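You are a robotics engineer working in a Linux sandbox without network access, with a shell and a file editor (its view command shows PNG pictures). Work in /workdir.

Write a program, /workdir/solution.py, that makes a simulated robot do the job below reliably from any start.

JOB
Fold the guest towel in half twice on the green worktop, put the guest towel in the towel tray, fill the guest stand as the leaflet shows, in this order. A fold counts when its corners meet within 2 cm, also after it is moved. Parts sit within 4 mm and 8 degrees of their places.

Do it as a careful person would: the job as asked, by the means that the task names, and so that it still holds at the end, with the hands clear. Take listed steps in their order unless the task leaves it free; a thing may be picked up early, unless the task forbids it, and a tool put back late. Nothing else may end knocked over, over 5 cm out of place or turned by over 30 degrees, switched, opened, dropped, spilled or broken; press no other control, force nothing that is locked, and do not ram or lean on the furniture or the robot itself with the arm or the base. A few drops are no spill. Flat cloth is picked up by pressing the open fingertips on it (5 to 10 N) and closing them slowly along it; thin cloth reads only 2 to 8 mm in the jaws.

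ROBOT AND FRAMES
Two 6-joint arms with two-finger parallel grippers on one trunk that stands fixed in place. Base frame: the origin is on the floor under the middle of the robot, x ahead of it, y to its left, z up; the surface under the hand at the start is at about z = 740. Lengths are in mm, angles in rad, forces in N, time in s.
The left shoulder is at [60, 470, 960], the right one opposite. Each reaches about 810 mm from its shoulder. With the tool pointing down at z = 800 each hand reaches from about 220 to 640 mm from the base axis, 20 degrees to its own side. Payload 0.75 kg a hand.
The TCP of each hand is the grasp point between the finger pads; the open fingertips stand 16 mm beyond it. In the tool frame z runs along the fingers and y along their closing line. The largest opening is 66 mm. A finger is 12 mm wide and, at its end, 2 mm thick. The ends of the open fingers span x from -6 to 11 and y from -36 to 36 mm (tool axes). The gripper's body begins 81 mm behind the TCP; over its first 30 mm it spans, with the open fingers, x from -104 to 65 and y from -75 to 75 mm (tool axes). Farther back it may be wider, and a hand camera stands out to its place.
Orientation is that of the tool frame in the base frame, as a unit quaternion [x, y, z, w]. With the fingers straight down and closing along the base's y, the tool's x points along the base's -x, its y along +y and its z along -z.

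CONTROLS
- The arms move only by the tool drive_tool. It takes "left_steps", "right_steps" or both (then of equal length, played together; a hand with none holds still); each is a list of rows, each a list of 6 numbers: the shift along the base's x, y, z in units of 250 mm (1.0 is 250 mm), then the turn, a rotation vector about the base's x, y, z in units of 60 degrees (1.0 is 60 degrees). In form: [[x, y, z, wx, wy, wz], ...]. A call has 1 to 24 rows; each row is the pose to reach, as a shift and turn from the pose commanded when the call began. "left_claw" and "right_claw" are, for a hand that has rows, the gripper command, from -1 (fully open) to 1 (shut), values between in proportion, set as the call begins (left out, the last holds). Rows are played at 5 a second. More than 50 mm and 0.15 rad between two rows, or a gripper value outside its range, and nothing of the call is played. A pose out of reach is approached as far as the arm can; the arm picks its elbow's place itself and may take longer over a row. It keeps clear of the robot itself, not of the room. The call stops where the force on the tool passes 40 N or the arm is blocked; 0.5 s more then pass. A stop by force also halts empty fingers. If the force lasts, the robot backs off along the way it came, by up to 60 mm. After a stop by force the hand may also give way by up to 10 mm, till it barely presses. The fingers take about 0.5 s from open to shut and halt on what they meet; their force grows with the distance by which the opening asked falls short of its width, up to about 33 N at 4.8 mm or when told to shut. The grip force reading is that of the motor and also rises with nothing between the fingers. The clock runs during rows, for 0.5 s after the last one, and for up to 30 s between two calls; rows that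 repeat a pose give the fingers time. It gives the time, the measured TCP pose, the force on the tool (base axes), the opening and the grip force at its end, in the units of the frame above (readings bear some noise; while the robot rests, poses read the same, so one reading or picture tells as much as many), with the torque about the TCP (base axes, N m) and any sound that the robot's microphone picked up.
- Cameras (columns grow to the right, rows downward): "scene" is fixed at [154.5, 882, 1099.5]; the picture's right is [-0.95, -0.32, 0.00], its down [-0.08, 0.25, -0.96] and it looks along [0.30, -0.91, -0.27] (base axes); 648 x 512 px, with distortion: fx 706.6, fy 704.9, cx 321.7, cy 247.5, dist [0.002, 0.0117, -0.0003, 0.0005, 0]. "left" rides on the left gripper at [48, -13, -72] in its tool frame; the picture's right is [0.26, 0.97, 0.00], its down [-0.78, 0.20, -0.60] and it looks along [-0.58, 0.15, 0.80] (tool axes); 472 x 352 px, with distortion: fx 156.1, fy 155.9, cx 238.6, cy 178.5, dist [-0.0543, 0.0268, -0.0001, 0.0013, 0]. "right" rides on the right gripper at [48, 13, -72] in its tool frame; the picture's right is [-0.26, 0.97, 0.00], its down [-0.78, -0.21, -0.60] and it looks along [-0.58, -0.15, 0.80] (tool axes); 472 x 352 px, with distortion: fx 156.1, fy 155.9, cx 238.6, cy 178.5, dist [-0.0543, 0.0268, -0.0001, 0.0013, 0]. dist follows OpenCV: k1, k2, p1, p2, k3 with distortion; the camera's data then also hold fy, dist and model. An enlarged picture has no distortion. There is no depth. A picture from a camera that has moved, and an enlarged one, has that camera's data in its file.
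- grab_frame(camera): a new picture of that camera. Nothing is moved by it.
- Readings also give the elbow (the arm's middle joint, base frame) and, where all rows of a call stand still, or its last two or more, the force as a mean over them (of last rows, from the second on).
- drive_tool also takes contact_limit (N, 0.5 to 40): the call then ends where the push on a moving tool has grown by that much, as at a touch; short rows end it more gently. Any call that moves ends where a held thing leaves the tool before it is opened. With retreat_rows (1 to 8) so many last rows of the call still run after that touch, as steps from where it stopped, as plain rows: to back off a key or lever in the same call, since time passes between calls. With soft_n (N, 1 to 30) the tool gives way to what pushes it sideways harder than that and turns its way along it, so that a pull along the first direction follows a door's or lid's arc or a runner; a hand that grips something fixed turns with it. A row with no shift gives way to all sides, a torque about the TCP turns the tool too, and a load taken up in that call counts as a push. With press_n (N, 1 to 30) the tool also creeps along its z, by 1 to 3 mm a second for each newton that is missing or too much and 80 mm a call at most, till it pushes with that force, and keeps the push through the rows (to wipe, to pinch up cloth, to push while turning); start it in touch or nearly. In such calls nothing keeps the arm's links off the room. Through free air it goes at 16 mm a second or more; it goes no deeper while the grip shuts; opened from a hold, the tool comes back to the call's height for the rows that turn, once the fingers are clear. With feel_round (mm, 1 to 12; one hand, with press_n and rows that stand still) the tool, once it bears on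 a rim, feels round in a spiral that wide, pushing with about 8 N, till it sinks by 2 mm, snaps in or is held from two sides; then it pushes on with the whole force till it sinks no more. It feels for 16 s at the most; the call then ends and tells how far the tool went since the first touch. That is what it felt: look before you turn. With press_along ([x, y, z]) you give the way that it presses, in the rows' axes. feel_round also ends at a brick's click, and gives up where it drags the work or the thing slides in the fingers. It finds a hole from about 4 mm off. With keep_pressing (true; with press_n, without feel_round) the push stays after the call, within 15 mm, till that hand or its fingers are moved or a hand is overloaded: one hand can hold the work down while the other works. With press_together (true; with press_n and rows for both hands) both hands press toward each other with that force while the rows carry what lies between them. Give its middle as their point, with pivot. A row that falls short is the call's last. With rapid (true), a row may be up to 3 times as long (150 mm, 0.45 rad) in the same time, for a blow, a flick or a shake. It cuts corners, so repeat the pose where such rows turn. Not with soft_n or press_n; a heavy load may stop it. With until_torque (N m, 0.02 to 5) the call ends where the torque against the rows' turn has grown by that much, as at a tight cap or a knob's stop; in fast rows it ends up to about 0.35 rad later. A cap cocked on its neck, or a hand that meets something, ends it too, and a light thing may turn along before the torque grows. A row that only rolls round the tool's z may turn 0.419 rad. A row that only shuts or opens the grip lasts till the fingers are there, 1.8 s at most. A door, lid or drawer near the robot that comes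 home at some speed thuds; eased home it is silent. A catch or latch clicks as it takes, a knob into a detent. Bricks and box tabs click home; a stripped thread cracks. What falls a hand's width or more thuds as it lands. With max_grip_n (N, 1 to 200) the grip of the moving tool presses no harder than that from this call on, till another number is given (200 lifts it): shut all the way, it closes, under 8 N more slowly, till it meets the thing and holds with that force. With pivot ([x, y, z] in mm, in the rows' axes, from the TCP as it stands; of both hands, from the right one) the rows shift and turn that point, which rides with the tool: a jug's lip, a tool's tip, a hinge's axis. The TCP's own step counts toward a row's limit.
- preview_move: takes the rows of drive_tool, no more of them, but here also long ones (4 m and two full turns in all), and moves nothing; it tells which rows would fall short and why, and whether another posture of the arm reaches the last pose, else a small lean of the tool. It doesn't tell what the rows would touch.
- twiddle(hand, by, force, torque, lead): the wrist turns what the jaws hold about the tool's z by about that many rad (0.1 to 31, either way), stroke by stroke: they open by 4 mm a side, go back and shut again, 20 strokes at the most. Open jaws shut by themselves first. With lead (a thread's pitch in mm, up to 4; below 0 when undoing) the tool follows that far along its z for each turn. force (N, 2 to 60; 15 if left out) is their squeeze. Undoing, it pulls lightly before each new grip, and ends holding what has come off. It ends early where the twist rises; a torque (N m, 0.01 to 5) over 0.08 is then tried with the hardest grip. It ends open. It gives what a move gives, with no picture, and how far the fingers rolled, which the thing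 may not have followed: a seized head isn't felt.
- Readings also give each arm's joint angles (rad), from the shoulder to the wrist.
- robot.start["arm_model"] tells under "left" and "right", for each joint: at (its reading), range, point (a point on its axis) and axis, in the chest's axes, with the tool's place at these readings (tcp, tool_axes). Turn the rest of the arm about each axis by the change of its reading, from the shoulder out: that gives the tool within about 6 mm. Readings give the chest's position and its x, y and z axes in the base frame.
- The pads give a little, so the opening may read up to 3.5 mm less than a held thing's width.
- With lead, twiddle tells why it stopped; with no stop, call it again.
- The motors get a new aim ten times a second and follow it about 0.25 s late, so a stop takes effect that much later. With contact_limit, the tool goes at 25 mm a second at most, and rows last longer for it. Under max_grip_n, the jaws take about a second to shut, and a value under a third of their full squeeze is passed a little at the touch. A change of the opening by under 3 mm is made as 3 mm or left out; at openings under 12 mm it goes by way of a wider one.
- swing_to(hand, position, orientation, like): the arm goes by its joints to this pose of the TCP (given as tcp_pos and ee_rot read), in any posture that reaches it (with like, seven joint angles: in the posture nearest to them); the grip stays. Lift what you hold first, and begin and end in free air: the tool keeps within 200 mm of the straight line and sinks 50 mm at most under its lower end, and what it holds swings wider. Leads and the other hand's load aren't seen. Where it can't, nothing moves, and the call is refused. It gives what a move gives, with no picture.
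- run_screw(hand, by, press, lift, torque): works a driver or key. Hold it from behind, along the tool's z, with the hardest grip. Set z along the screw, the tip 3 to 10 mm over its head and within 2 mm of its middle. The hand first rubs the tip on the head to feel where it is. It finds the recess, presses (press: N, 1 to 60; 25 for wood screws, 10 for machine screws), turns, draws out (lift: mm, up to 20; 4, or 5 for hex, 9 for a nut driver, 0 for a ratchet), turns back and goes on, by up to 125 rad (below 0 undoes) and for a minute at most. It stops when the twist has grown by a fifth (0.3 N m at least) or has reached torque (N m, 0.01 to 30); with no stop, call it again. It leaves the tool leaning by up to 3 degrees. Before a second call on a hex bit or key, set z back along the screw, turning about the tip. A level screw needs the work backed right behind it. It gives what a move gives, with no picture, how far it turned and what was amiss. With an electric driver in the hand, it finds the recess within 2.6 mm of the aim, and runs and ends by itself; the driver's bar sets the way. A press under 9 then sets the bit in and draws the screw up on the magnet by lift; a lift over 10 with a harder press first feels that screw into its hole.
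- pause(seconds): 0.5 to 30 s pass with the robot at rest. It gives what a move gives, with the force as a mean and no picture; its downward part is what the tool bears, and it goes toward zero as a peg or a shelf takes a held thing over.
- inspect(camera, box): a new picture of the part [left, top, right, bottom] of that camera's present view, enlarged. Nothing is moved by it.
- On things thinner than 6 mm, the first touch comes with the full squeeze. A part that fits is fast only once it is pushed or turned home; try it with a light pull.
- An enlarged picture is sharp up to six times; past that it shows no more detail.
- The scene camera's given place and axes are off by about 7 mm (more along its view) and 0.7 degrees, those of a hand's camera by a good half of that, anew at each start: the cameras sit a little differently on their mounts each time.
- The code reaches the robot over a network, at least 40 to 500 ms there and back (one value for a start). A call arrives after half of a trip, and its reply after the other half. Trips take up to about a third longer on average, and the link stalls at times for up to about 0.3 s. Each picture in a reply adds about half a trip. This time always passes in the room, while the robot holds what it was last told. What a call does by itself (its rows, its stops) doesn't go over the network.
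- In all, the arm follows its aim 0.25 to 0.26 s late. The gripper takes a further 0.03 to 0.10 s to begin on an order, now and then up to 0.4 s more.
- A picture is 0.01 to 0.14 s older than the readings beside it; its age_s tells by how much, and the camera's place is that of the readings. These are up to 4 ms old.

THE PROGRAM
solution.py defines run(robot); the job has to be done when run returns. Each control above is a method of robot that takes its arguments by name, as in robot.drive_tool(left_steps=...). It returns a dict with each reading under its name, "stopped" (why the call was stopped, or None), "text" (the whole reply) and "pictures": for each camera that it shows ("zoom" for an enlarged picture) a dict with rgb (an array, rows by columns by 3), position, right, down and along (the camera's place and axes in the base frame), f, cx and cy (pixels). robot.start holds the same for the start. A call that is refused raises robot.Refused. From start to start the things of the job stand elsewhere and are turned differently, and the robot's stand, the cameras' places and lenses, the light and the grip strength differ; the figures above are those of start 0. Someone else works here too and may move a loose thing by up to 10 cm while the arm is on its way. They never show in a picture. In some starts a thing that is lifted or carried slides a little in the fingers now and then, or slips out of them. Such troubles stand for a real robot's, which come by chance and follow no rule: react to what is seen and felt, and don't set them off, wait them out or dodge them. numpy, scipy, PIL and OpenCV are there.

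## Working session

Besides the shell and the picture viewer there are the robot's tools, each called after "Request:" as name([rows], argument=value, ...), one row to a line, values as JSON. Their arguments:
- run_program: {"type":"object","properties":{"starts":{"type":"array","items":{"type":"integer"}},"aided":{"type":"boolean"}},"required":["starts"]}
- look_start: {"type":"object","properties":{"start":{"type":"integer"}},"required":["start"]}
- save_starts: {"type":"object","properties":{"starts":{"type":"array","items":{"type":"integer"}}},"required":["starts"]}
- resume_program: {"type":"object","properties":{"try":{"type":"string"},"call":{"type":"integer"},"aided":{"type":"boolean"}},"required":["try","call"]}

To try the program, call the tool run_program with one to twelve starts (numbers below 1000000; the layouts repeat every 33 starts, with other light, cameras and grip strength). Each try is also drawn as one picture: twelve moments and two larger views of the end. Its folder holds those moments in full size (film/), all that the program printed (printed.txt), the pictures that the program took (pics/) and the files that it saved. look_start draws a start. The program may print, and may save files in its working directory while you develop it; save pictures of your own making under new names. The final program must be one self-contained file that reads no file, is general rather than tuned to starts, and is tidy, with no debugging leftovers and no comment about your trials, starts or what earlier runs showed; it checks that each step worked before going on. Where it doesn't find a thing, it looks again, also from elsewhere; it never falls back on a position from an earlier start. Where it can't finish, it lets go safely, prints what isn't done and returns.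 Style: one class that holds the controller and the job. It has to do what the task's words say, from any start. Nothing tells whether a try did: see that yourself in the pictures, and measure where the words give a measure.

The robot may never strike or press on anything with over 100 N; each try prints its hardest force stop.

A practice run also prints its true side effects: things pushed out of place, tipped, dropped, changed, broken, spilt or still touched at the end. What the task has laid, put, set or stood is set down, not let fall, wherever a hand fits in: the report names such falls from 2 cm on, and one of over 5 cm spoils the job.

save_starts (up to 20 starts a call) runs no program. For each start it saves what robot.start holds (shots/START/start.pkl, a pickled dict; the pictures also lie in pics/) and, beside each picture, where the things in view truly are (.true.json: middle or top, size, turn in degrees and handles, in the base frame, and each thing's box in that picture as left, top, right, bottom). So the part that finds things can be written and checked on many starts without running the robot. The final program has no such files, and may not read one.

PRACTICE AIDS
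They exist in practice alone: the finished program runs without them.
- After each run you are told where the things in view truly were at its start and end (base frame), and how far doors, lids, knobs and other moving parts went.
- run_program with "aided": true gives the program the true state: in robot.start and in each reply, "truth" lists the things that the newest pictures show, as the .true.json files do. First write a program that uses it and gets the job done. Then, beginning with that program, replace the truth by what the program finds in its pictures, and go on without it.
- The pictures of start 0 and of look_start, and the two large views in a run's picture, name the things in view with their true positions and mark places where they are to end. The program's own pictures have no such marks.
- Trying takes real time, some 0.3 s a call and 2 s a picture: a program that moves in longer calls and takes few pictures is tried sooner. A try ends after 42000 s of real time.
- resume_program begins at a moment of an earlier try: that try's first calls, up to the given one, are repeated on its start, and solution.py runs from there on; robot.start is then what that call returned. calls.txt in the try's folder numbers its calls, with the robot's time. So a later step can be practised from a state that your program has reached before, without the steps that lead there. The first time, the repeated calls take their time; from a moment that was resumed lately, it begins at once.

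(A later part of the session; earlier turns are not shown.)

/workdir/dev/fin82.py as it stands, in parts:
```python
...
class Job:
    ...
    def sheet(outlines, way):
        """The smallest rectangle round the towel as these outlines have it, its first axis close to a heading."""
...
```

```bash
cd /workdir; cat src/30_survey.py; cat src/10_motion.py; ls dev; cat dev/build.sh; cat dev/f1.py; cat dev/r3.py
```

```text
    # ------------------------------------------------------------------ looking round

    def calibrate_fingers(self):
        first = [self.develop(camera, picture) for camera, picture in self.robot.start["pictures"].items()]
        for _ in range(3):
            sightings = {hand: [] for hand in HANDS}
            for opening in (OPEN, 16):
                if abs(self.width("left") - opening) > 3:
                    self.stay(HANDS, 2, grip=opening)
                for hand in HANDS:
                    x, y = next(view.centre for view in first if view.camera == hand)
                    sightings[hand].append((self.picture(hand, (x - 82, y - 68, x + 76, y + 50)), self.width(hand)))
            if all([self.find_mount(hand, sightings[hand]) for hand in HANDS]):
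                return
            self.follow({hand: [(self.pose(hand)[0] + [35, 0, 10], None)] for hand in HANDS}, hold=2)

    def look_from(self, left, right):
        self.travel({hand: (np.array(pos, float), tool_axes(*angles)) for hand, (pos, *angles) in zip(HANDS, (left, right))},
                    grip={hand: OPEN for hand in HANDS if hand not in self.held})
        return [self.look(hand, THINGS) for hand in HANDS]

    def viewpoint(self, hand, point, height, yaw=None):
        """A pose from which the hand's camera has a point on the worktop well in view."""
        yaw = self.outward(hand, point) if yaw is None else yaw
        for tilt in np.arange(-0.3, 0.9, 0.04):
            pos = at(point, TABLE + height) - heading(yaw) * ((height + 70) * np.tan(tilt + 0.25) - 48)
            if (tilt > 0 or pos[0] < 270) and self.reaches(hand, pos, tool_axes(yaw, tilt)):
                break
        return pos, tool_axes(yaw, tilt)

    def survey(self):
        """Looks over the worktop from several sides, which also calibrates the arms."""
        self.rest(*HANDS)
        views = [self.look(camera, THINGS) for camera in ("scene", *HANDS)]
        for stations in SURVEY:
            views += self.look_from(*stations)
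        for stations in FURTHER_LOOKS:
            if not all(thing.known for thing in self.things.values()):
                views += self.look_from(*stations)
        if not self.things["stand"].known:
            raise Trouble("the stand isn't to be seen")
        self.map_ground(views)

    def search(self, thing):
        for stations in SURVEY[::-1] + FURTHER_LOOKS:
            if not thing.known:
                self.look_from(*stations)
        if not thing.known:
            raise Trouble(f"the {thing.name} isn't to be seen")

    def map_ground(self, views):
        """Maps the worktop, and the heights of what has no model: the towel and the leaning leaflet."""
        green, orange = np.zeros((2, *MAP_SHAPE), bool)
        for view in views:
            above = self.from_above(self.aim(view))
            near = length(MAP_POINTS - view.pos[:2]) < 2.6 * (view.pos[2] - TABLE)
            green |= ndimage.binary_opening(near & (above == LABEL["green"]), np.ones((5, 5)))
            orange |= near & (above == LABEL["orange"])
        towel = largest(ndimage.binary_opening(orange & ~green, np.ones((7, 7))))
        bare = largest(green | grow(towel | self.footprints(), 6))
        worktop = paint(MAP_SHAPE, [np.argwhere(bare)[:, ::-1]])
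        stand = self.place_of(self.things["stand"])[0]
        behind = (MAP_POINTS[..., 0] > stand[0]) & (np.abs(MAP_POINTS[..., 1] - stand[1]) < 400)
        leaflet = np.maximum.accumulate(ndimage.binary_opening(behind & ~bare, np.ones((12, 25))), axis=0)
        self.ground = Bag(margin=ndimage.distance_transform_edt(np.pad(worktop & ~leaflet, 1))[1:-1, 1:-1] * CELL,
                          towel=towel, leaflet=ndimage.maximum_filter(np.cumsum(leaflet, 0) * 2 * CELL, (13, 15)).clip(0, 270))

    def footprints(self):
        return paint(MAP_SHAPE, [to_cells(self.place_of(thing)[0] + thing.pieces[0] @ self.place_of(thing)[1].T)[:, ::-1]
                                 for thing in self.things.values() if thing.known])

    def clearance(self, points, skip=(), seated=()):
        """How far these points are from the leaflet, the towel and the things, some of them thought of as seated."""
        cells = tuple(np.moveaxis(np.clip(to_cells(points).astype(int), 0, np.array(MAP_SHAPE) - 1), -1, 0))
        relief = np.maximum(self.ground.leaflet[cells], 0 if "towel" in skip else 14 * self.ground.towel[cells])
        gaps = np.where(relief > 0, 0.5 * (points[..., 2] - TABLE - relief), 999.0)
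        for thing in self.things.values():
            if thing.known and thing.name not in skip:
                place = self.seat_of(thing) if thing.name in seated else self.place_now(thing)
                local = np.abs((points - place.pos) @ turn(UP * place.yaw))
                if thing.turns:
                    beyond = local - thing.size
                else:
                    beyond = np.stack([length(local[..., :2]), local[..., 2]], -1) - thing.size[1:]
                gaps = np.minimum(gaps, length(np.maximum(beyond, 0)) + np.minimum(beyond.max(-1), 0))
        return gaps

    def hand_clearance(self, pos, rot, opening, skip, seated=()):
        points = pos[..., None, :] + hand_shape(opening) @ np.swapaxes(rot, -1, -2)
        return np.minimum(self.clearance(points, skip, seated).min(-1), points[..., FINGER_POINTS:, 2].min(-1) - TABLE - 4)
class Job:
    def __init__(self, robot):
        self.robot = robot
        self.state = robot.start
        self.arms = {hand: self.read_arm(hand) for hand in HANDS}
        self.things = {}
        for i, (name, form) in enumerate(THINGS.items()):
            form = {"trim": [], "blends": [], "load": [], "pockets": [], "glossy": False, "lead": 0.0, **form}
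            self.things[name] = Bag(name=name, slots=42 + 3 * i + np.arange(3), base=TABLE, moves=0,
                                    known=False, seated=False, upset=False, rolled=False, **form)
            self.set_shape(self.things[name], 0.0)
        self.held = {}
        # One estimate for the errors of the readings and the places (x, y, turn) of the things
        doubt = np.r_[ARM_DOUBT, ARM_DOUBT, SCENE_DOUBT, np.ones(3 * len(THINGS))]
        self.estimate, self.spread = np.zeros(len(doubt)), np.diag(doubt ** 2)
        self.green = {}
        self.ground = self.bench = None
        self.benches = []      # where the towel has been tried
        self.extra_bite = 0.0  # how much more cloth than usual the fingers take for the second fold

    # ------------------------------------------------------------------ kinematics

    def read_arm(self, hand):
        model = self.robot.start["arm_model"][hand]
        chest = np.array(self.robot.start["chest position"])
        points = np.array(model["point"])[JOINTS] + chest
        return Bag(zero=np.array(model["at"])[JOINTS], points=points, shoulder=points[1],
                   axes=unit(np.array(model["axis"])[JOINTS]), limits=np.array(model["range"])[JOINTS],
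                   tcp=np.array(model["tcp"]) + chest, tool=turn(rotvec(np.array(model["tool_axes"]).T)),
                   lag=np.zeros(6), mount=np.zeros(3), looked_from=None, unreached=[])

    def chain(self, hand, q):
        """Pose of the TCP at these joint angles, and its Jacobian."""
        arm = self.arms[hand]
        rot, shift = np.eye(3), np.zeros(3)
        axes, points = np.empty((6, 3)), np.empty((6, 3))
        for i in range(6):
            axes[i], points[i] = rot @ arm.axes[i], rot @ arm.points[i] + shift
            rot = rot @ turn(arm.axes[i] * (q[i] - arm.zero[i]))
            shift = points[i] - rot @ arm.points[i]
        tcp = rot @ arm.tcp + shift
        return tcp, rot @ arm.tool, np.vstack([np.cross(axes, tcp - points).T, axes.T])

    @staticmethod
    def solve(hand, pos, rot, q, chain):
        q = np.array(q, float)
        for _ in range(25):
            p, r, jac = chain(hand, q)
            scale = np.array([1, 1, 1, 200, 200, 200.0])
            miss = np.r_[pos - p, rotvec(rot @ r.T)] * scale
            if length(miss) < 0.02:
                break
            jac = jac * scale[:, None]
            step = np.linalg.solve(jac.T @ jac + 25 * np.eye(6), jac.T @ miss)
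            q += step * min(1.0, 0.3 / np.abs(step).max())
            q[2] = max(q[2], 0.5)
        return q

    def joints(self, hand):
        """The joint readings, sharpened with the finer reading of the TCP."""
        q = np.array(self.state[hand + "_joint angles"])[JOINTS]
        pos, _, jac = self.chain(hand, q)
        miss = np.array(self.state[hand + "_tcp_pos"]) - pos
        return q + jac[:3].T @ np.linalg.solve(jac[:3] @ jac[:3].T + 400 * np.eye(3), miss)

    @staticmethod
    def error_model(rot, jac):
        """The shift and turn of the hand for each of the arm's errors."""
        hinges = jac[:, [1, 2, 4]]
        load = (hinges[2] - 100 * np.cross(hinges[3:].T, rot[:, 2])[:, 2]) / [400, 300, 100]
        return np.hstack([jac, hinges * load, np.kron(np.eye(2), rot), np.eye(6)[:, :3]])

    def true_chain(self, hand, q):
        pos, rot, jac = self.chain(hand, q)
        error = self.error_model(rot, jac) @ self.estimate[CAMERA_SLOTS[hand]]
        return pos + error[:3], turn(error[3:]) @ rot, jac

    def pose(self, hand):
        return self.true_chain(hand, self.joints(hand))[:2]

    def width(self, hand):
        return self.state[hand + "_gripper_width"]

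    def stretch(self, hand, pos, rot):
        return length(pos - HAND_LENGTH * rot[..., 2] - self.arms[hand].shoulder)

    def reaches(self, hand, pos, rot, most=ARM_REACH):
        """Whether the arm gets to these poses, clear of its own shoulder and of the crossbeam."""
        arm = pos - HAND_LENGTH * rot[..., 2] - self.arms[hand].shoulder
        points = pos[..., None, :] + hand_shape(OPEN)[FINGER_POINTS:] @ np.swapaxes(rot, -1, -2)
        able = (length(arm) <= most) & (length(arm[..., :2]) >= 160) & (pos[..., 0] > BEAM_FRONT + 25)
        for failed_pos, failed_rot in self.arms[hand].unreached:
            able &= (length(pos - failed_pos) > 25) | (np.abs(rot - failed_rot).max((-1, -2)) > 0.3)
        return able & ((points[..., 0] > BEAM_FRONT) | (points[..., 2] > BEAM_TOP)).all(-1)

    def wrist_bend(self, hand, pos, rot):
        """How far the tool points below the forearm's line. Near zero the wrist can't steer."""
        arm = pos - HAND_LENGTH * rot[..., 2] - self.arms[hand].shoulder
        slope = np.arcsin(unit(arm)[..., 2]) - np.arccos(np.minimum(length(arm) / ARM_LENGTH, 1))
        return slope - np.arctan2(rot[..., 2, 2], (rot[..., :2, 2] * unit(arm[..., :2])).sum(-1))

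    def outward(self, hand, pos):
        return bearing(pos[:2] - self.arms[hand].shoulder[:2])

    # ------------------------------------------------------------------ motion

    def call(self, control, **arguments):
        try:
            reply = getattr(self.robot, control)(**arguments)
        except self.robot.Refused as refusal:
            raise Trouble(f"{control} was refused: {refusal}") from refusal
        if "clock" in reply:
            self.state = reply
        return reply

    def plan_rows(self, paths, pace):
        """Poses along the waypoints, as many for each hand, at most `pace` mm apart."""
        here = {hand: self.pose(hand) for hand in paths}
        rows = {hand: [] for hand in paths}
        for stage in zip(*paths.values()):
            legs = {}
            for hand, (pos, rot) in zip(paths, stage):
                rot = here[hand][1] if rot is None else rot
                legs[hand] = (*here[hand], pos - here[hand][0], rotvec(rot @ here[hand][1].T))
                here[hand] = (pos, rot)
            count = max(max(length(leg[2]) / pace, length(leg[3]) / 0.11) for leg in legs.values())
            count = max(1, int(np.ceil(count - 0.05)))
            for hand, (pos, rot, shift, spin) in legs.items():
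                rows[hand] += [(pos + shift * k / count, turn(spin * k / count) @ rot) for k in range(1, count + 1)]
        return rows

    def commands(self, hand, poses):
        """Rows for these poses, each joint led by the slack that its friction eats."""
        arm = self.arms[hand]
        q = turned_at = self.joints(hand)
        lag = arm.lag.copy()
        base_pos, base_rot, _ = self.chain(hand, q + lag)
        rows, lags = [], []
        for pos, rot in poses:
            q = self.solve(hand, pos, rot, q, self.true_chain)
            q[5] = np.clip(q[5], *0.97 * arm.limits[5])
            play = JOINT_PLAY.copy()
            play[1] *= 0.3 + 0.7 * length((pos - 140 * rot[:, 2] - arm.shoulder)[:2]) / 480
            moved = np.abs(q - turned_at) > 0.0012
            lag = np.where(moved, np.sign(q - turned_at) * play, lag)
            turned_at = np.where(moved, q, turned_at)
            p, r, _ = self.chain(hand, q + lag)
            rows.append(np.r_[(p - base_pos) / 250, rotvec(r @ base_rot.T) / np.radians(60)])
            lags.append(lag)
        return np.array(rows), lags

    def follow(self, paths, pace=30.0, hold=0, grip=None, **options):
        """Moves one or both hands through true poses."""
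        paths = self.plan_rows(paths, pace)
        poses, shorts = {hand: rows + rows[-1:] * hold for hand, rows in paths.items()}, 0
        while True:
            planned = {hand: self.commands(hand, rows[:20]) for hand, rows in poses.items()}
            steps = np.stack([np.vstack([np.zeros(6), rows]) for rows, _ in planned.values()])
            gaps = np.diff(steps, axis=1)
            parts = np.ceil(np.maximum(length(gaps[..., :3]) * 250 / 48, length(gaps[..., 3:]) * np.radians(60) / 0.14)
                            .max(0) + 1e-6).astype(int)
            used = max(1, int((np.cumsum(parts) <= 24).sum()))
            arguments = dict(options)
            for hand, rows in zip(planned, steps):
                rows = [rows[i] + (rows[i + 1] - rows[i]) * (k + 1) / parts[i] for i in range(used) for k in range(parts[i])]
                arguments[hand + "_steps"] = np.round(rows[:24], 5).tolist()
                if grip and hand in grip:
                    arguments[hand + "_claw"] = float(np.clip(1 - 2 * grip[hand] / OPEN, -1, 1))
            reply = self.call("drive_tool", **arguments)
            short = re.search(r"out of reach.*?row (\d+).*?short by ([\d.]+) mm.*", reply["text"])
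            if short:
                used, shorts = min(used, int((np.cumsum(parts) < int(short[1])).sum()) + 1), shorts + 1
            for hand in planned:
                self.arms[hand].lag = np.zeros(6) if reply["stopped"] or short else planned[hand][1][used - 1]
            poses = {hand: rows[used:] for hand, rows in poses.items()}
            if reply["stopped"]:
                raise Trouble(reply["stopped"])
            if short and (float(short[2]) > (30 if poses[hand] else 15) or shorts > 10):
                if len(paths) == 1:
                    self.arms[hand].unreached.append(paths[hand][-1])
                raise Trouble("a pose is out of reach")
            if not poses[hand]:
                return

    def move(self, hand, *waypoints, rot=None, grip=None, **options):
        self.follow({hand: [(np.array(p, float), rot) for p in waypoints]},
                    grip=None if grip is None else {hand: grip}, **options)

    def route(self, hand, pos, rot, height):
        """Waypoints up to a height, across and down to a pose, round the shoulder and within the wrist's roll."""
        start, start_rot = self.pose(hand)
        ends = [(at(start, max(start[2], height)), start_rot), (at(pos, max(pos[2], height)), rot)]
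        middle = (ends[0][0] + ends[1][0]) / 2
        middle[0] = max(middle[0], min(320, middle[0] + 0.3 * length(start - pos)))
        yaws, tilts = [], []
        for p, r in ends:
            yaws.append(wrap(bearing(r[:, 1] + np.cross(UP, -r[:, 0])) - np.pi / 2 - self.outward(hand, p)))
            tilts.append(np.arccos(-r[2, 2]))
        wide_turn = abs(yaws[0] - yaws[1]) > 1.2
        if wide_turn:
            half_way = tool_axes(self.outward(hand, middle) + np.mean(yaws), np.mean(tilts))
        else:
            half_way = turn(rotvec(rot @ start_rot.T) / 2) @ start_rot
        stages = [(ends[0], height - start[2] > 3), ((middle, half_way), length(start - pos) > 60 or wide_turn),
                  (ends[1], height - pos[2] > 3), ((pos, rot), True)]
        return [self.within_reach(hand, *stage) for stage, needed in stages if needed]

    def within_reach(self, hand, pos, rot, least=0.0):
        """The pose, leaned outward about the TCP as far as the arm needs. High up it keeps more in reserve."""
        axis, most = np.cross(heading(self.outward(hand, pos)), UP), ARM_REACH + np.interp(pos[2], (1100, 1300), (8, -15))
        for lean in np.arange(least, 1.3, 0.03):
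            if self.stretch(hand, pos, turn(axis * lean) @ rot) <= most:
                break
        return pos, turn(axis * lean) @ rot

    def steerable(self, hand, pos, rot):
        """The pose, leaned inward till the wrist can steer or outward till the arm reaches."""
        return self.within_reach(hand, pos, rot, min(self.wrist_bend(hand, pos, rot) - 0.22, 0))

    def travel(self, goals, height=TABLE + 130, hold=2, **options):
        height = max([height] + [TABLE + 105 + held.thing.pinch[0] for held in self.held.values()])
        routes = {hand: self.route(hand, *goal, height) for hand, goal in goals.items()}
        count = max(map(len, routes.values()))
        self.follow({hand: way + way[-1:] * (count - len(way)) for hand, way in routes.items()},
                    **{"pace": 45, "hold": hold, **options})

    def rest(self, *hands):
        """Takes the hands out of the way, each to its own side."""
        goals = {hand: (np.array([290, 430 * SIDES[hand], 1000.0]), tool_axes(0, 0.1)) for hand in hands}
        for hand in hands:
            if self.contorted(hand):
                self.unwind(hand)
        goals = {hand: goal for hand, goal in goals.items() if length(goal[0] - self.pose(hand)[0]) > 25}
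        if goals:
            self.travel(goals, grip={hand: OPEN for hand in goals if hand not in self.held})

    def contorted(self, hand):
        """Whether the arm is stretched out, or its wrist has flipped over."""
        return self.joints(hand)[2] < 0.25 or self.joints(hand)[4] < 0

    def unwind(self, hand):
        """Swings an arm back into its usual posture."""
        if self.pose(hand)[0][2] < TABLE + 150:
            self.call("drive_tool", **{hand + "_steps": [[0, 0, 0.1 * row, 0, 0, 0] for row in range(1, 6)]})
        self.call("swing_to", hand=hand, position=[300, 400 * SIDES[hand], 1080], orientation=[0, 1, 0, 0],
                  like=[0.2, -0.4, 0, 2.0, 0, 1.4, 0.2])
        self.arms[hand].lag = np.zeros(6)

    def nudged(self, hand, pos, rot, beyond):
        """A pose close to a nearby one that spares the big joints small moves, in which they would stick and jump.

        The wrist makes up for them, so that the point `beyond` mm under the TCP still gets to its place.
        """
        q = self.joints(hand)
        here, here_rot, jac = self.true_chain(hand, q)
        spin, lever, scale = rotvec(rot @ here_rot.T), -beyond * UP, np.array([1, 1, 0.3, 35, 35, 35])
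        miss = np.r_[pos - here + np.cross(spin, lever), spin] * scale
        jac = np.vstack([jac[:3] + np.cross(jac[3:].T, lever).T, jac[3:]]) * scale[:, None]
        step = np.linalg.lstsq(jac, miss, 1e-3)[0]
        going_on = step[1] * self.arms[hand].lag[1] > 0
        free = np.abs(step) >= [0.006, 0.0015 if going_on else 0.005, 0.012, 0, 0, 0]
        step[:] = 0
        step[free] = np.linalg.lstsq(jac[:, free], miss, 1e-3)[0]
        return self.true_chain(hand, q + step)[:2]

    def settle(self, goals, within=1.0, tries=3, beyond=TIP, **options):
        """Corrects until the point `beyond` mm under each TCP rests where these poses would have it."""
        for _ in range(tries):
            off = {}
            for hand, (pos, rot) in goals.items():
                here, here_rot = self.pose(hand)
                spin = rotvec(rot @ here_rot.T)
                if length((pos - here - np.cross(spin, beyond * UP)) * [1, 1, 0.4]) > within or length(spin) > 0.05:
                    off[hand] = [self.nudged(hand, pos, rot, beyond) if length(spin) < 0.1 else (pos, rot)]
            if not off:
                return
            self.follow(off, **{"pace": 5, "hold": 1, **options})

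    def stay(self, hands, rows=2, grip=None, shifts=None, **options):
        """A call whose rows stand still, after a small shift at the most: for the fingers, or for pressing."""
        for hand in hands:
            options[hand + "_steps"] = [np.r_[shifts[hand] / 250 if shifts else np.zeros(3), 0, 0, 0].tolist()] * rows
            if grip is not None:
                options[hand + "_claw"] = float(np.clip(1 - 2 * grip / OPEN, -1, 1))
        return self.call("drive_tool", **options)
60_long.py.txt
__pycache__
_e.py
b.sh
bm.py
bn.py
bt.py
bt2.py
bt3.py
bt4.py
build.sh
c1.py
c2.py
d1.py
dp.py
e.py
e1.py
e2.py
e3.py
ed.py
edges.pkl
ev.py
f1.py
f2.py
f3.py
f4.py
fin68.py
fin78.py
fin82.py
final.sh
fr.pkl
fs.py
g1.py
g2.py
g3.py
h.py
hang.pkl
hc.py
held.pkl
hf.py
hh.py
hh2.py
hs.py
hv.py
ih.py
ih2.py
ih3.py
ih4.py
ih5.py
j1.py
je.py
jf.py
jl.py
job.py
jt.py
k2.py
k3.py
kin.py
l1.py
l2.py
lay.py
lay2.py
lib0.py
ln.py
lr.py
lr2.py
lt0.py
lt1.py
lt2.py
m.py
mc.py
mont.py
mv.py
o.sh
o1.py
o2.py
o3.py
o4.py
old24.py
ov.py
p1.py
p2.py
pnp.py
ps.py
q.py
r1.py
r2.py
r3.py
rl.py
rp.py
s1.py
s2.py
s2b.py
sc.py
sl.py
snap.py
snaps
so.sh
sol26.py
sol28.py
sol37.py
sol52.py
sol55.py
sol60.py
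sol67.py
sol69.py
sol70.py
sol72.py
sol75.py
sol76.py
src_v1
sv.py
sv.sh
sw.py
sx.py
sx.sh
sy.sh
t.sh
t1.py
t10.py
t11.py
t12.py
t13.py
t2.py
t3.py
t4.py
t5.py
t6.py
t7.py
t8.py
t9.py
tc.py
tl.py
tm.py
tt.sh
u.py
un.py
v1.py
v2.py
v3.py
v4.py
v5.py
var.txt
w1.py
w2.py
w3.py
w4.py
x1.py
x2.py
x3.py
xb.sh
#!/bin/bash
# build.sh experiment.py [replay upto]
cd /workdir; cat src/[0-8]*.py > dev/job.py
( cat src/[0-8]*.py; echo; echo; cat dev/tl.py dev/$1; echo "
def run(robot):
    import sys; sys.path.insert(0,'/workdir/dev'); import h
    h.harness(robot,exp,${2:+'$2'}${2:+,}$3)" ) > solution.py
python3 -c "import ast;ast.parse(open('/workdir/solution.py').read())"
def exp(x):
    import h as H
    j=Job(x); x.job=j; notes(j,dict(pics=0)); ready=j.get_ready; fill=j.fill_stand
    def get_ready(): ready(); j.F=H.frame(j) if 'truth' in x.start else None
    j.get_ready=get_ready; j.run()
def exp(x):
    import pickle
    s0=pickle.load(open('/workdir/shots/347/start.pkl','rb'))
    x.start={**s0,**x.pause(seconds=0.5),'pictures':s0['pictures'],'arm_model':s0['arm_model']}
    j=Job(x); x.job=j; notes(j,dict(pics=0))
    for n in PARTS[:3]: j.things[n].seated=True
    j.assume(j.things['stand'],Bag(pos=np.array([557,256,740.]),yaw=-1.59),15)
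    j.get_ready(); j.lose(j.things['purple miniature'])
    j.seat_part(j.things['purple miniature']); x.grab_frame(camera='left')
```

View /workdir/runs/082_start361/film.png

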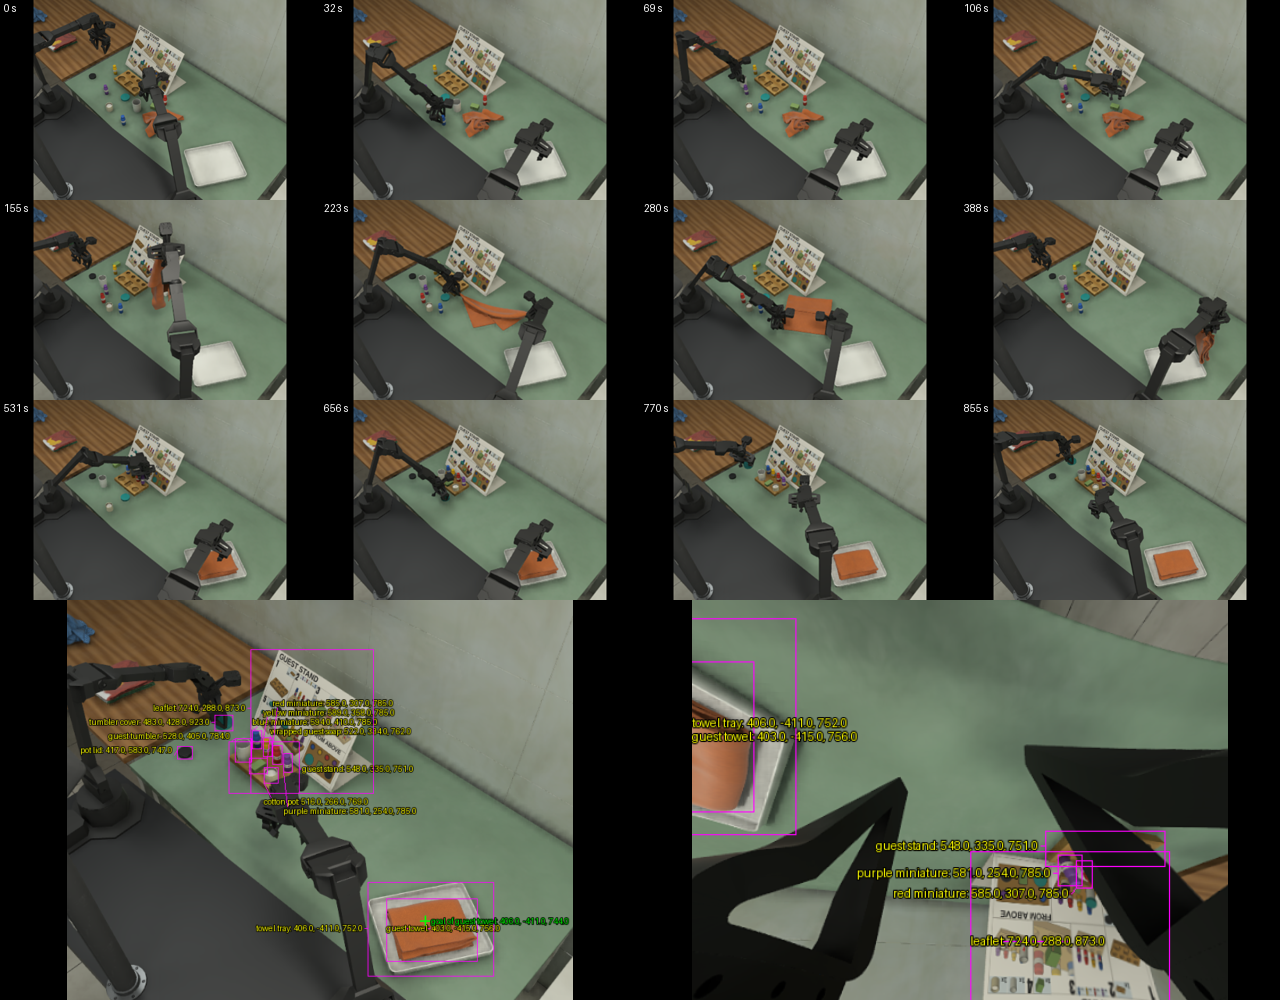

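```bash
cd /workdir; cat dev/h.py dev/tl.py; cat dev/rp.py dev/rl.py dev/mont.py; ls runs/082_start361 | head; ls runs/082_start361/pics | wc -l; ls runs/082_start361/pics | tail -5; head -c 1500 runs/082_start361/calls.txt; df -h /workdir | tail -1
```

```text
"""dev harness: logging proxy, replay and truth helpers"""
import pickle, time, glob, os, numpy as np, cv2, traceback
np.set_printoptions(suppress=True,precision=1,linewidth=220)
def strip(r):
    r=dict(r); r['pictures']={c:dict({k:v for k,v in p.items() if k!='rgb'},png=cv2.imencode('.png',p['rgb'])[1]) for c,p in r.get('pictures',{}).items()}
    return r
def unstrip(r):
    r=dict(r); r['pictures']={c:(dict(p,rgb=cv2.imdecode(p['png'],1)) if 'png' in p else p) for c,p in r.get('pictures',{}).items()}
    return r
class EndOfLog(BaseException): pass
def rundir(n):
    a,_,b=str(n).partition('_')
    return glob.glob(f'/workdir/runs/{int(a):03d}_start{b or chr(42)}')[0]
class Proxy:
    def __init__(s,robot,replay=None,upto=None):
        s.live=robot; s.log=[]; s.old=[]; s.t0=time.time(); s.state=None
        s.Refused=robot.Refused if robot is not None else RuntimeError
        if replay:
            st,log=pickle.load(open(rundir(replay)+'/log.pkl','rb')); s.start=unstrip(st); s.old=log[:upto]
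        else: s.start=robot.start
        s.last=s.state=s.start; s.truths={}; s.note(s.start)
    def note(s,r):
        for t in r.get('truth',[]): s.truths.setdefault(t['name'],{}).update(t)
    def __getattr__(s,name):
        def f(**k):
            n=len(s.log)
            if n<len(s.old):
                if s.old[n][0]!=name: print('REPLAY DIVERGED at',n+1,s.old[n][0],name); raise EndOfLog
                r=unstrip(s.old[n][2]); k=s.old[n][1]
            elif s.live is None: raise EndOfLog
            else: r=getattr(s.live,name)(**k)
            if 'clock' in r: s.state=r
            s.last=r; s.note(r)
            s.log.append((name,k,strip(r),None,{a:b for a,b in s.state.items() if a not in('pictures','truth','text')}))
            if 'out of reach' in r.get('text','') and s.__dict__.setdefault('shorts',0)<6: s.shorts+=1; print('  SHORT',n+1,[t[:1]+t[t.index('(row'):].replace('(1 is at the shoulder)','')[:80] for t in r['text'].split('\n') if 'out of reach' in t and '(row' in t])
            if r.get('stopped'): print('  STOP',n+1,r['stopped'][11:75])
            return r
        return f
    def save(s): pickle.dump((strip(s.start),s.log),open('log.pkl','wb'))
    def tag(s): return '[%d t%.0f r%.0f]'%(len(s.log),s.state['clock'],time.time()-s.t0)
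    def corners(s): return np.array(s.truths['guest towel']['own_corners'])
    def tw(s,tag=''):
        t=s.truths['guest towel']; print(s.tag(),tag,'towel',np.array(t['own_corners']).astype(int).tolist(),t['lies_open'],{k:v for k,v in t.items() if k not in('own_corners','lies_open','name','corners','centre','top_z','box')} or '')
        return s.corners()
    def szoom(s,P,r=250):
        p=s.start['pictures']['scene']; q=np.array([p['right'],p['down'],p['along']])@(np.array(P)-p['position']); u=q[:2]/q[2]*p['f']+[p['cx'],p['cy']]; w=r*p['f']/q[2]
        b=np.clip([u[0]-w*1.26,u[1]-w,u[0]+w*1.26,u[1]+w],0,[648,512,648,512])
        return s.inspect(camera='scene',box=[int(v) for v in b])
def harness(robot,fn,replay=None,upto=None):
    import sys,io
    x=Proxy(robot,replay,upto); out=sys.stdout; sys.stdout=open('out.txt','w',buffering=1)
    try: fn(x)
    except Exception: traceback.print_exc(file=sys.stdout)
    finally:
        print(x.tag(),'end'); sys.stdout=out; x.save()

NAME={'stand':'guest stand','tray':'towel tray','soap':'wrapped guest soap','tumbler':'guest tumbler'}
def frame(j):
    """function mapping true positions into the program's frame"""
    A=[];B=[]
    for n,t in j.things.items():
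        tt=j.robot.truths.get(NAME.get(n,n))
        if t.known and tt: A.append(j.estimate[t.slots[:2]]); B.append(tt.get('centre',tt.get('top'))[:2])
    A=np.array(A);B=np.array(B); k=np.linalg.norm(A-B-np.median(A-B,0),axis=1)<10; A=A[k];B=B[k]
    a=A-A.mean(0); b=B-B.mean(0); th=np.arctan2((b[:,0]*a[:,1]-b[:,1]*a[:,0]).sum(),(a*b).sum())
    R=cv2.Rodrigues(np.array([0,0,th]))[0]
    return lambda P:(np.array(P,float)-np.r_[B.mean(0),0])@R.T+np.r_[A.mean(0),0]
def truth(x,name):
    import h as H
    return x.truths.get(H.NAME.get(name,name),{})
def C(j): return j.F(j.robot.corners())
def intool(j,h,r=90):
    return {k:((c-j.pose(h)[0])@j.pose(h)[1]).round(0).tolist() for k,c in enumerate(C(j)) if length(c-j.pose(h)[0])<r}
def snap(j,tag,P=(380,-150,850),r=260,cams=()):
    x=j.robot; x.szoom(np.array(P),r)
    for c in cams: x.grab_frame(camera=c)
    print(x.tag(),tag,C(j).round(0).astype(int).tolist(),'L',j.pose('left')[0].round(0),j.width('left'),'R',j.pose('right')[0].round(0),j.width('right'))
def begin(x):
    import h as H
    j=Job(x); x.job=j; j.calibrate_fingers(); j.survey(); j.F=H.frame(j); return j
def variant():
    import os
    f='/workdir/dev/var.txt'; v=open(f).read().split()
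    if os.getcwd().startswith('/workdir/runs'): open(f,'w').write(' '.join(v[1:]+v[:1]))
    print('variant',v[0]); return eval('dict(%s)'%v[0])
def watch(j):
    x=j.robot; rl=j.release; fh=j.fit_held
    def release(h,p):
        n=j.held[h].thing.name
        try: rl(h,p)
        finally: T=truth(x,n); print('   true',len(x.log),T.get('foot_top_z',[0])[0],T.get('tilt',0))
    def fit(v,h):
        fh(v,h); print('   held',(h.debug[0]*[1,1,1,57,1]).round(1),h.debug[1],'%.2f %.2f'%h.debug[2:4],j.width(v.camera))
    j.release=release; j.fit_held=fit
def fmt(v):
    if isinstance(v,Bag): return '{'+' '.join(k[:3]+'='+fmt(w) for k,w in vars(v).items())+'}'
    if isinstance(v,(list,tuple)) or isinstance(v,np.ndarray) and v.ndim: return '['+','.join(map(fmt,v))+']'
    if isinstance(v,(float,np.floating)): return '%.0f'%v if abs(v)>=10 else '%.1f'%v if abs(v)>=1.5 else '%.2g'%round(v,2)
    return str(v)
def notes(j,V={}):
    x=j.robot; j.V=V
    def note(tag,*a,pic=True):
        if pic and V.get("pics",1):
            x.szoom(j.bench.middle+UP*max(30,(max(j.pose(h)[0][2] for h in HANDS)-740)*0.6),270)
            if tag in('pinched','missed','took','end'): [x.grab_frame(camera=h) for h in HANDS if j.width(h)<30]
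        B=lambda p:((np.array(p)-j.bench.middle)@turn(UP*j.bench.way)).round().astype(int)
        if tag in('hover','back'): a=[[None if c is None else B(c)[:2] for c in a[0]]]
        if tag=='tip': c=C(j); a=[a[0]-c[c[:,2].argmin()],max(j.pose(h)[0][2] for h in HANDS)-a[0][2]]
        s=' '.join(map(fmt,a))
        if 'truth' in x.start and tag not in('pressed','tip'):
            s+=' '+(' '.join(h[0]+fmt(j.width(h))+str(intool(j,h,75)).replace('.0','').replace(' ','') for h in HANDS if j.width(h)<30) if tag in('pinched','missed','took') else 'C'+fmt(B(C(j))))
        print(len(x.log),'t%d'%j.state['clock'],tag,s)
    j.note=note
"""rp.py sol run: replays and tells estimates that jump away from the truth, and unseen stands"""
import sys,importlib.util,io,contextlib,h,numpy as np
sol,run=sys.argv[1:3]
sp=importlib.util.spec_from_file_location('sol',sol); S=importlib.util.module_from_spec(sp); sp.loader.exec_module(S)
x=h.Proxy(None,run); study=S.Job.study; fa=S.Job.find_again; out=[]; seen=[]
def f(j,view,search=()):
    B={n:j.estimate[t.slots].copy() for n,t in j.things.items() if t.known and not t.seated}; v=study(j,view,search); j.lv=v
    for n,b in B.items():
        t=j.things[n]; e=j.estimate[t.slots]; T=x.truths.get(h.NAME.get(n,n))
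        if T and (S.length(e[:2]-b[:2])>10 or t.turns and abs(e[2]-b[2])>.15):
            c=np.array(T.get('centre',T.get('top')))[:2]
            if S.length(e[:2]-c)>S.length(b[:2]-c)+5 or t.turns and abs(e[2]-b[2])>.15: out.append('%d %s %d>%d %.1f'%(len(x.log),n[:9],S.length(b[:2]-c),S.length(e[:2]-c),e[2]-b[2]))
    return v
def g(j,hand,t):
    r=fa(j,hand,t)
    if t.name=='stand': e=j.lv.fitted.get('stand'); seen.append('%d'%(e.fit*10) if e else '-')
    return r
S.Job.study=f; S.Job.find_again=g
with contextlib.redirect_stdout(io.StringIO()):
    try: S.exp(x)
    except h.EndOfLog: pass
print(run,len(x.log),'of',len(x.old),''.join(seen),out[:14])
import sys,re,glob,numpy as np
for r in sys.argv[1:]:
  for f in sorted(glob.glob('/workdir/runs/%03d_*/out.txt'%int(r))):
    last=None
    for l in open(f):
        m=re.search(r'(\d+) t\d+ end .* C(\[.*)',l)
        if m: last=np.array(eval(m[2]),float); ll=l
        m=re.search(r'(\d+) t\d+ (sheet).*way=(\S+) siz=(\S+) fil=([\d.]+).* C(\[.*)',l)
        if 'CYCLE' in l: bw=float(re.search(r'way=(\S+)',l)[1])
        if not m or last is None: continue
        C=np.array(eval(m[6]),float); w=float(m[3])-bw
        R=np.array([[np.cos(w),-np.sin(w),0],[np.sin(w),np.cos(w),0],[0,0,1]])
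        C=C@R; L=last@R; last=None
        if np.ptp(C[:,1])>150: continue
        o=np.argsort(L[:,2]); L=L[o]; C=C[o]
        f2=lambda X:str((X[1:,:]-X[0]).round().astype(int).tolist()).replace(' ','')
        print(f.split('/')[-2][1:].replace('start',''),m[1],m[4],'end',f2(L),'fin',f2(C),'moved',(C-L)[2:,:2].round().astype(int).tolist(), re.search(r' w\S+',ll)[0] if re.search(r' w\S+',ll) else '')
import pickle, numpy as np, cv2, sys
def load(s): return pickle.load(open(f'/workdir/shots/{s}/start.pkl','rb'))
if __name__=='__main__':
  for k in range(0,33,6):
    ims=[]
    for s in range(k,k+6):
        if s>32: ims.append(np.zeros((512,648,3),np.uint8)); continue
        im=load(s)['pictures']['scene']['rgb'].copy()
        cv2.putText(im,str(s),(10,30),0,1,(255,255,0),2)
        ims.append(im)
    m=np.vstack([np.hstack(ims[:3]),np.hstack(ims[3:])])
    cv2.imwrite(f'view/scene_{k}.png',m[...,::-1])
calls.txt
film
film.png
pics
printed.txt
solution.py
442
646_right.png
649_left.json
649_left.png
650_right.json
650_right.png
1 0.6 s inspect
2 0.8 s inspect
3 2.3 s drive_tool
4 2.4 s inspect
5 2.6 s inspect
6 5.8 s drive_tool
7 5.9 s grab_frame
8 7.0 s grab_frame
9 7.8 s grab_frame
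10 11.2 s drive_tool
11 11.3 s grab_frame
12 12.1 s grab_frame
13 15.7 s drive_tool
14 15.8 s grab_frame
15 16.5 s grab_frame
16 19.6 s drive_tool
17 19.7 s grab_frame
18 20.8 s grab_frame
19 25.1 s drive_tool
20 28.3 s drive_tool
21 28.4 s grab_frame
22 29.9 s drive_tool
23 30.0 s grab_frame
24 32.1 s drive_tool
25 33.1 s drive_tool
26 35.3 s drive_tool
27 37.9 s drive_tool
28 38.0 s grab_frame
29 40.5 s drive_tool
30 40.6 s grab_frame
31 42.0 s drive_tool
32 43.2 s drive_tool
33 44.5 s drive_tool
34 46.5 s drive_tool
35 48.5 s drive_tool
36 48.6 s grab_frame
37 51.1 s drive_tool
38 51.2 s grab_frame
39 53.0 s drive_tool
40 53.2 s grab_frame
41 54.9 s drive_tool
42 56.3 s drive_tool
43 57.3 s drive_tool
44 59.3 s drive_tool
45 63.1 s drive_tool
46 63.2 s grab_frame
47 65.8 s drive_tool
48 66.0 s grab_frame
49 67.4 s drive_tool
50 68.6 s drive_tool
51 69.8 s drive_tool
52 72.1 s drive_tool
53 73.9 s drive_tool
54 74.0 s grab_frame
55 77.9 s drive_tool
56 78.0 s grab_frame
57 79.5 s drive_tool
58 79.6 s grab_frame
59 81.2 s drive_tool
60 83.0 s drive_tool
61 84.2 s drive_tool
62 86.6 s drive_tool
63 90.8 s drive_tool
64 90.9 s grab_frame
65 93.7 s drive_tool
66 93.7 s grab_frame
67 95.2 s drive_tool
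68 96.2 s drive_tool
69 97.4 s drive_tool
70 98.7 s drive_tool
71 100.7 s drive_tool
72 102.7 s drive_tool
73 102.8 s grab_/dev/vda        252G   19G   63G  24% /
```

```bash
cd /workdir; head -30 runs/082_start357/printed.txt | cut -c1-160; ls runs/082_start357/pics | wc -l; cat dev/r1.py dev/r2.py; nproc
```

```text
Trying again: the stand wasn't where it had been
Trying again: the stand wasn't where it had been
Trying again: the stand wasn't where it had been
Trying again: the stand wasn't where it had been
Trying again: the stand wasn't where it had been
Trying again: stopped in row 10 (left hand): the held thing left the tool; the commanded pose is now the measured one
Trying again: the tumbler cover doesn't go into its place
Trying again: the tumbler cover doesn't go into its place
Trying again: the tumbler cover doesn't go into its place
Trying again: the tumbler cover doesn't go into its place
Trying again: the tumbler cover doesn't go into its place
Mishap: the tumbler cover doesn't get to its place
Trying again: the tumbler cover doesn't go into its place
Trying again: the tumbler cover doesn't go into its place
Trying again: the tumbler cover doesn't go into its place
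Trying again: the tumbler cover doesn't go into its place
Trying again: the tumbler cover doesn't go into its place
Trying again: the tumbler cover doesn't go into its place
Trying again: the tumbler cover doesn't go into its place
Trying again: the tumbler cover doesn't go into its place
Mishap: the tumbler cover doesn't get to its place
Trying again: the tumbler cover doesn't go into its place
Trying again: the tumbler cover doesn't go into its place
Trying again: stopped in row 5 (left hand): the held thing left the tool; the commanded pose is now the measured one
Trying again: the tumbler cover doesn't go into its place
Trying again: the tumbler cover doesn't go into its place
Trying again: the tumbler cover doesn't go into its place
Trying again: the tumbler cover doesn't go into its place
Trying again: the tumbler cover doesn't go into its place
Mishap: the tumbler cover doesn't get to its place
2242
REL={
 'A':[((-9,3,1),18,1),((-22,14,1),44,0),((-28,50,1),44,0)],
 'B':[((0,-4,0.4),0,1),((-7,-5,0.4),20,1),((-16,-6,0.2),38,1),((-26,-6,0.2),58,1),((-26,50,0.2),58,0)],
 'C':[((0,0,0.5),0,1),((0,0,0.5),64,2),((0,50,0.5),64,0)],
 'D':[((0,0,1),60,2),((-10,50,1),60,0)],
 'E':[((0,0,1),26,1),((-8,25,1),26,0),((-10,50,1),26,0)],
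 'F':[((0,-7,1),0,1),((-9,-4,1),18,1),((-22,7,1),44,0),((-28,50,1),44,0)],
}
def exp(x):
    import snap as SN
    j=SN.load(Job,x,*SNAP); notes(j); V=variant()
    tips=[j.pose(h)[0]+TIP*j.pose(h)[1][:,2] for h in HANDS]
    foot=j.hem_between(*[at(t,TABLE) for t in tips]); height=np.mean([t[2] for t in tips])-TABLE
    x.grab_frame(camera='scene'); c0=C(j); o=np.argsort(c0[:,2])
    sense=-1 if foot.width<220 else 1; roll=0.5*sense
    for (far,high,r),w,hold in REL[V['r']]:
        j.follow(j.abreast(foot,foot.width,(sense*far,height+high,roll*r)),grip=dict.fromkeys(HANDS,w),hold=hold,pace=20)
        if V.get('pic'): x.szoom(tips[1],70)
    j.stay(HANDS,3); x.szoom(tips[1],120)
    R=turn(UP*foot.way); c=C(j)
    f=lambda X:fmt(((X[o]-X[o[0]])@R)[1:].round().astype(int))
    print('OFF',V,'h%.0f'%height,f(c0),'->',f(c),'moved',fmt(((c-c0)[o]@R)[:,:2].round().astype(int)))
def exp(x):
    import snap as SN
    j=SN.load(Job,x,'76_218',442); notes(j,dict(pics=0)); j.lose(j.things['soap'])
    j.seat_part(j.things['soap']); x.grab_frame(camera='left')
2
```

```bash
cd /workdir; cat dev/snap.py; cat > dev/sheet.py <<'EOF'
import sys,glob,cv2,numpy as np,re
run,a,b=sys.argv[1],int(sys.argv[2]),int(sys.argv[3]); step=int(sys.argv[4]) if len(sys.argv)>4 else 1
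fs=sorted([(int(f.split('/')[-1].split('_')[0]),f) for f in glob.glob(f'/workdir/runs/{run}/pics/*.png')])
fs=[(n,f) for n,f in fs if a<=n<=b][::step][:16]
ims=[]
for n,f in fs:
    im=cv2.resize(cv2.imread(f),(472,352)); cv2.putText(im,f.split('/')[-1][:-4],(5,20),0,0.6,(0,255,255),2); ims.append(im)
while len(ims)%4: ims.append(np.zeros_like(ims[0]))
cv2.imwrite('/workdir/view/sheet.png',np.vstack([np.hstack(ims[i:i+4]) for i in range(0,len(ims),4)]))
EOF
awk '$2>715 && $2<770' runs/082_start361/calls.txt | tr '\n' ';'; python3 dev/sheet.py 082_start361 500 560
```

```text
"""snap.py sol run call...: the Job's state just after these calls"""
import sys,importlib.util,io,contextlib,pickle,h,os
def take(sol,run,calls):
    sp=importlib.util.spec_from_file_location('sol',sol); S=importlib.util.module_from_spec(sp); sp.loader.exec_module(S)
    x=h.Proxy(None,run,max(calls)+9); call=S.Job.call; todo=sorted(calls)
    def f(j,c,**k):
        while todo and len(x.log)>=todo[0]:
            pickle.dump(({a:b for a,b in vars(j).items() if a!='robot' and not callable(b)},x.truths),open(f'/workdir/dev/snaps/{run}_{todo.pop(0)}.pkl','wb'))
        if not todo: raise h.EndOfLog
        return call(j,c,**k)
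    S.Job.call=f
    with contextlib.redirect_stdout(io.StringIO()):
        try: S.exp(x)
        except h.EndOfLog: pass
    assert not todo,todo
def load(Job,x,run,call):
    j=Job(x); d,x.truths=pickle.load(open(f'/workdir/dev/snaps/{run}_{call}.pkl','rb'))
    for key in('arms','things'):
        for n,o in d[key].items():
            for a,b in vars(getattr(j,key)[n]).items(): vars(o).setdefault(a,b)
    vars(j).update(d); x.job=j; x.log=list(x.old[:call]); x.state=j.state
    if x.truths: j.F=h.frame(j)
    return j
def offline(run,call,sol='/workdir/solution.py'):
    sp=importlib.util.spec_from_file_location('sol',sol); S=importlib.util.module_from_spec(sp); sp.loader.exec_module(S)
    return load(S.Job,h.Proxy(None,run),run,call),S
if __name__=='__main__': take(sys.argv[1],sys.argv[2],list(map(int,sys.argv[3:])))
492 717.4 s drive_tool;493 717.5 s grab_frame;494 718.0 s grab_frame;495 721.5 s drive_tool;496 721.5 s grab_frame;497 722.2 s grab_frame;498 724.9 s drive_tool;499 725.0 s grab_frame;500 725.5 s grab_frame;501 729.3 s drive_tool;502 729.4 s grab_frame;503 730.1 s grab_frame;504 734.0 s drive_tool;505 734.1 s grab_frame;506 734.7 s grab_frame;507 737.4 s drive_tool;508 737.5 s grab_frame;509 738.5 s grab_frame;510 741.6 s drive_tool;511 741.7 s grab_frame;512 742.2 s grab_frame;513 745.6 s drive_tool;514 745.7 s grab_frame;515 746.4 s grab_frame;516 749.0 s drive_tool;517 749.1 s grab_frame;518 749.6 s grab_frame;519 753.4 s drive_tool;520 753.6 s grab_frame;521 754.1 s grab_frame;522 758.1 s drive_tool;523 758.2 s grab_frame;524 758.7 s grab_frame;525 761.5 s drive_tool;526 761.6 s grab_frame;527 762.5 s grab_frame;528 765.6 s drive_tool;529 765.7 s grab_frame;530 766.3 s grab_frame;531 769.7 s drive_tool;532 769.8 s grab_frame;
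```

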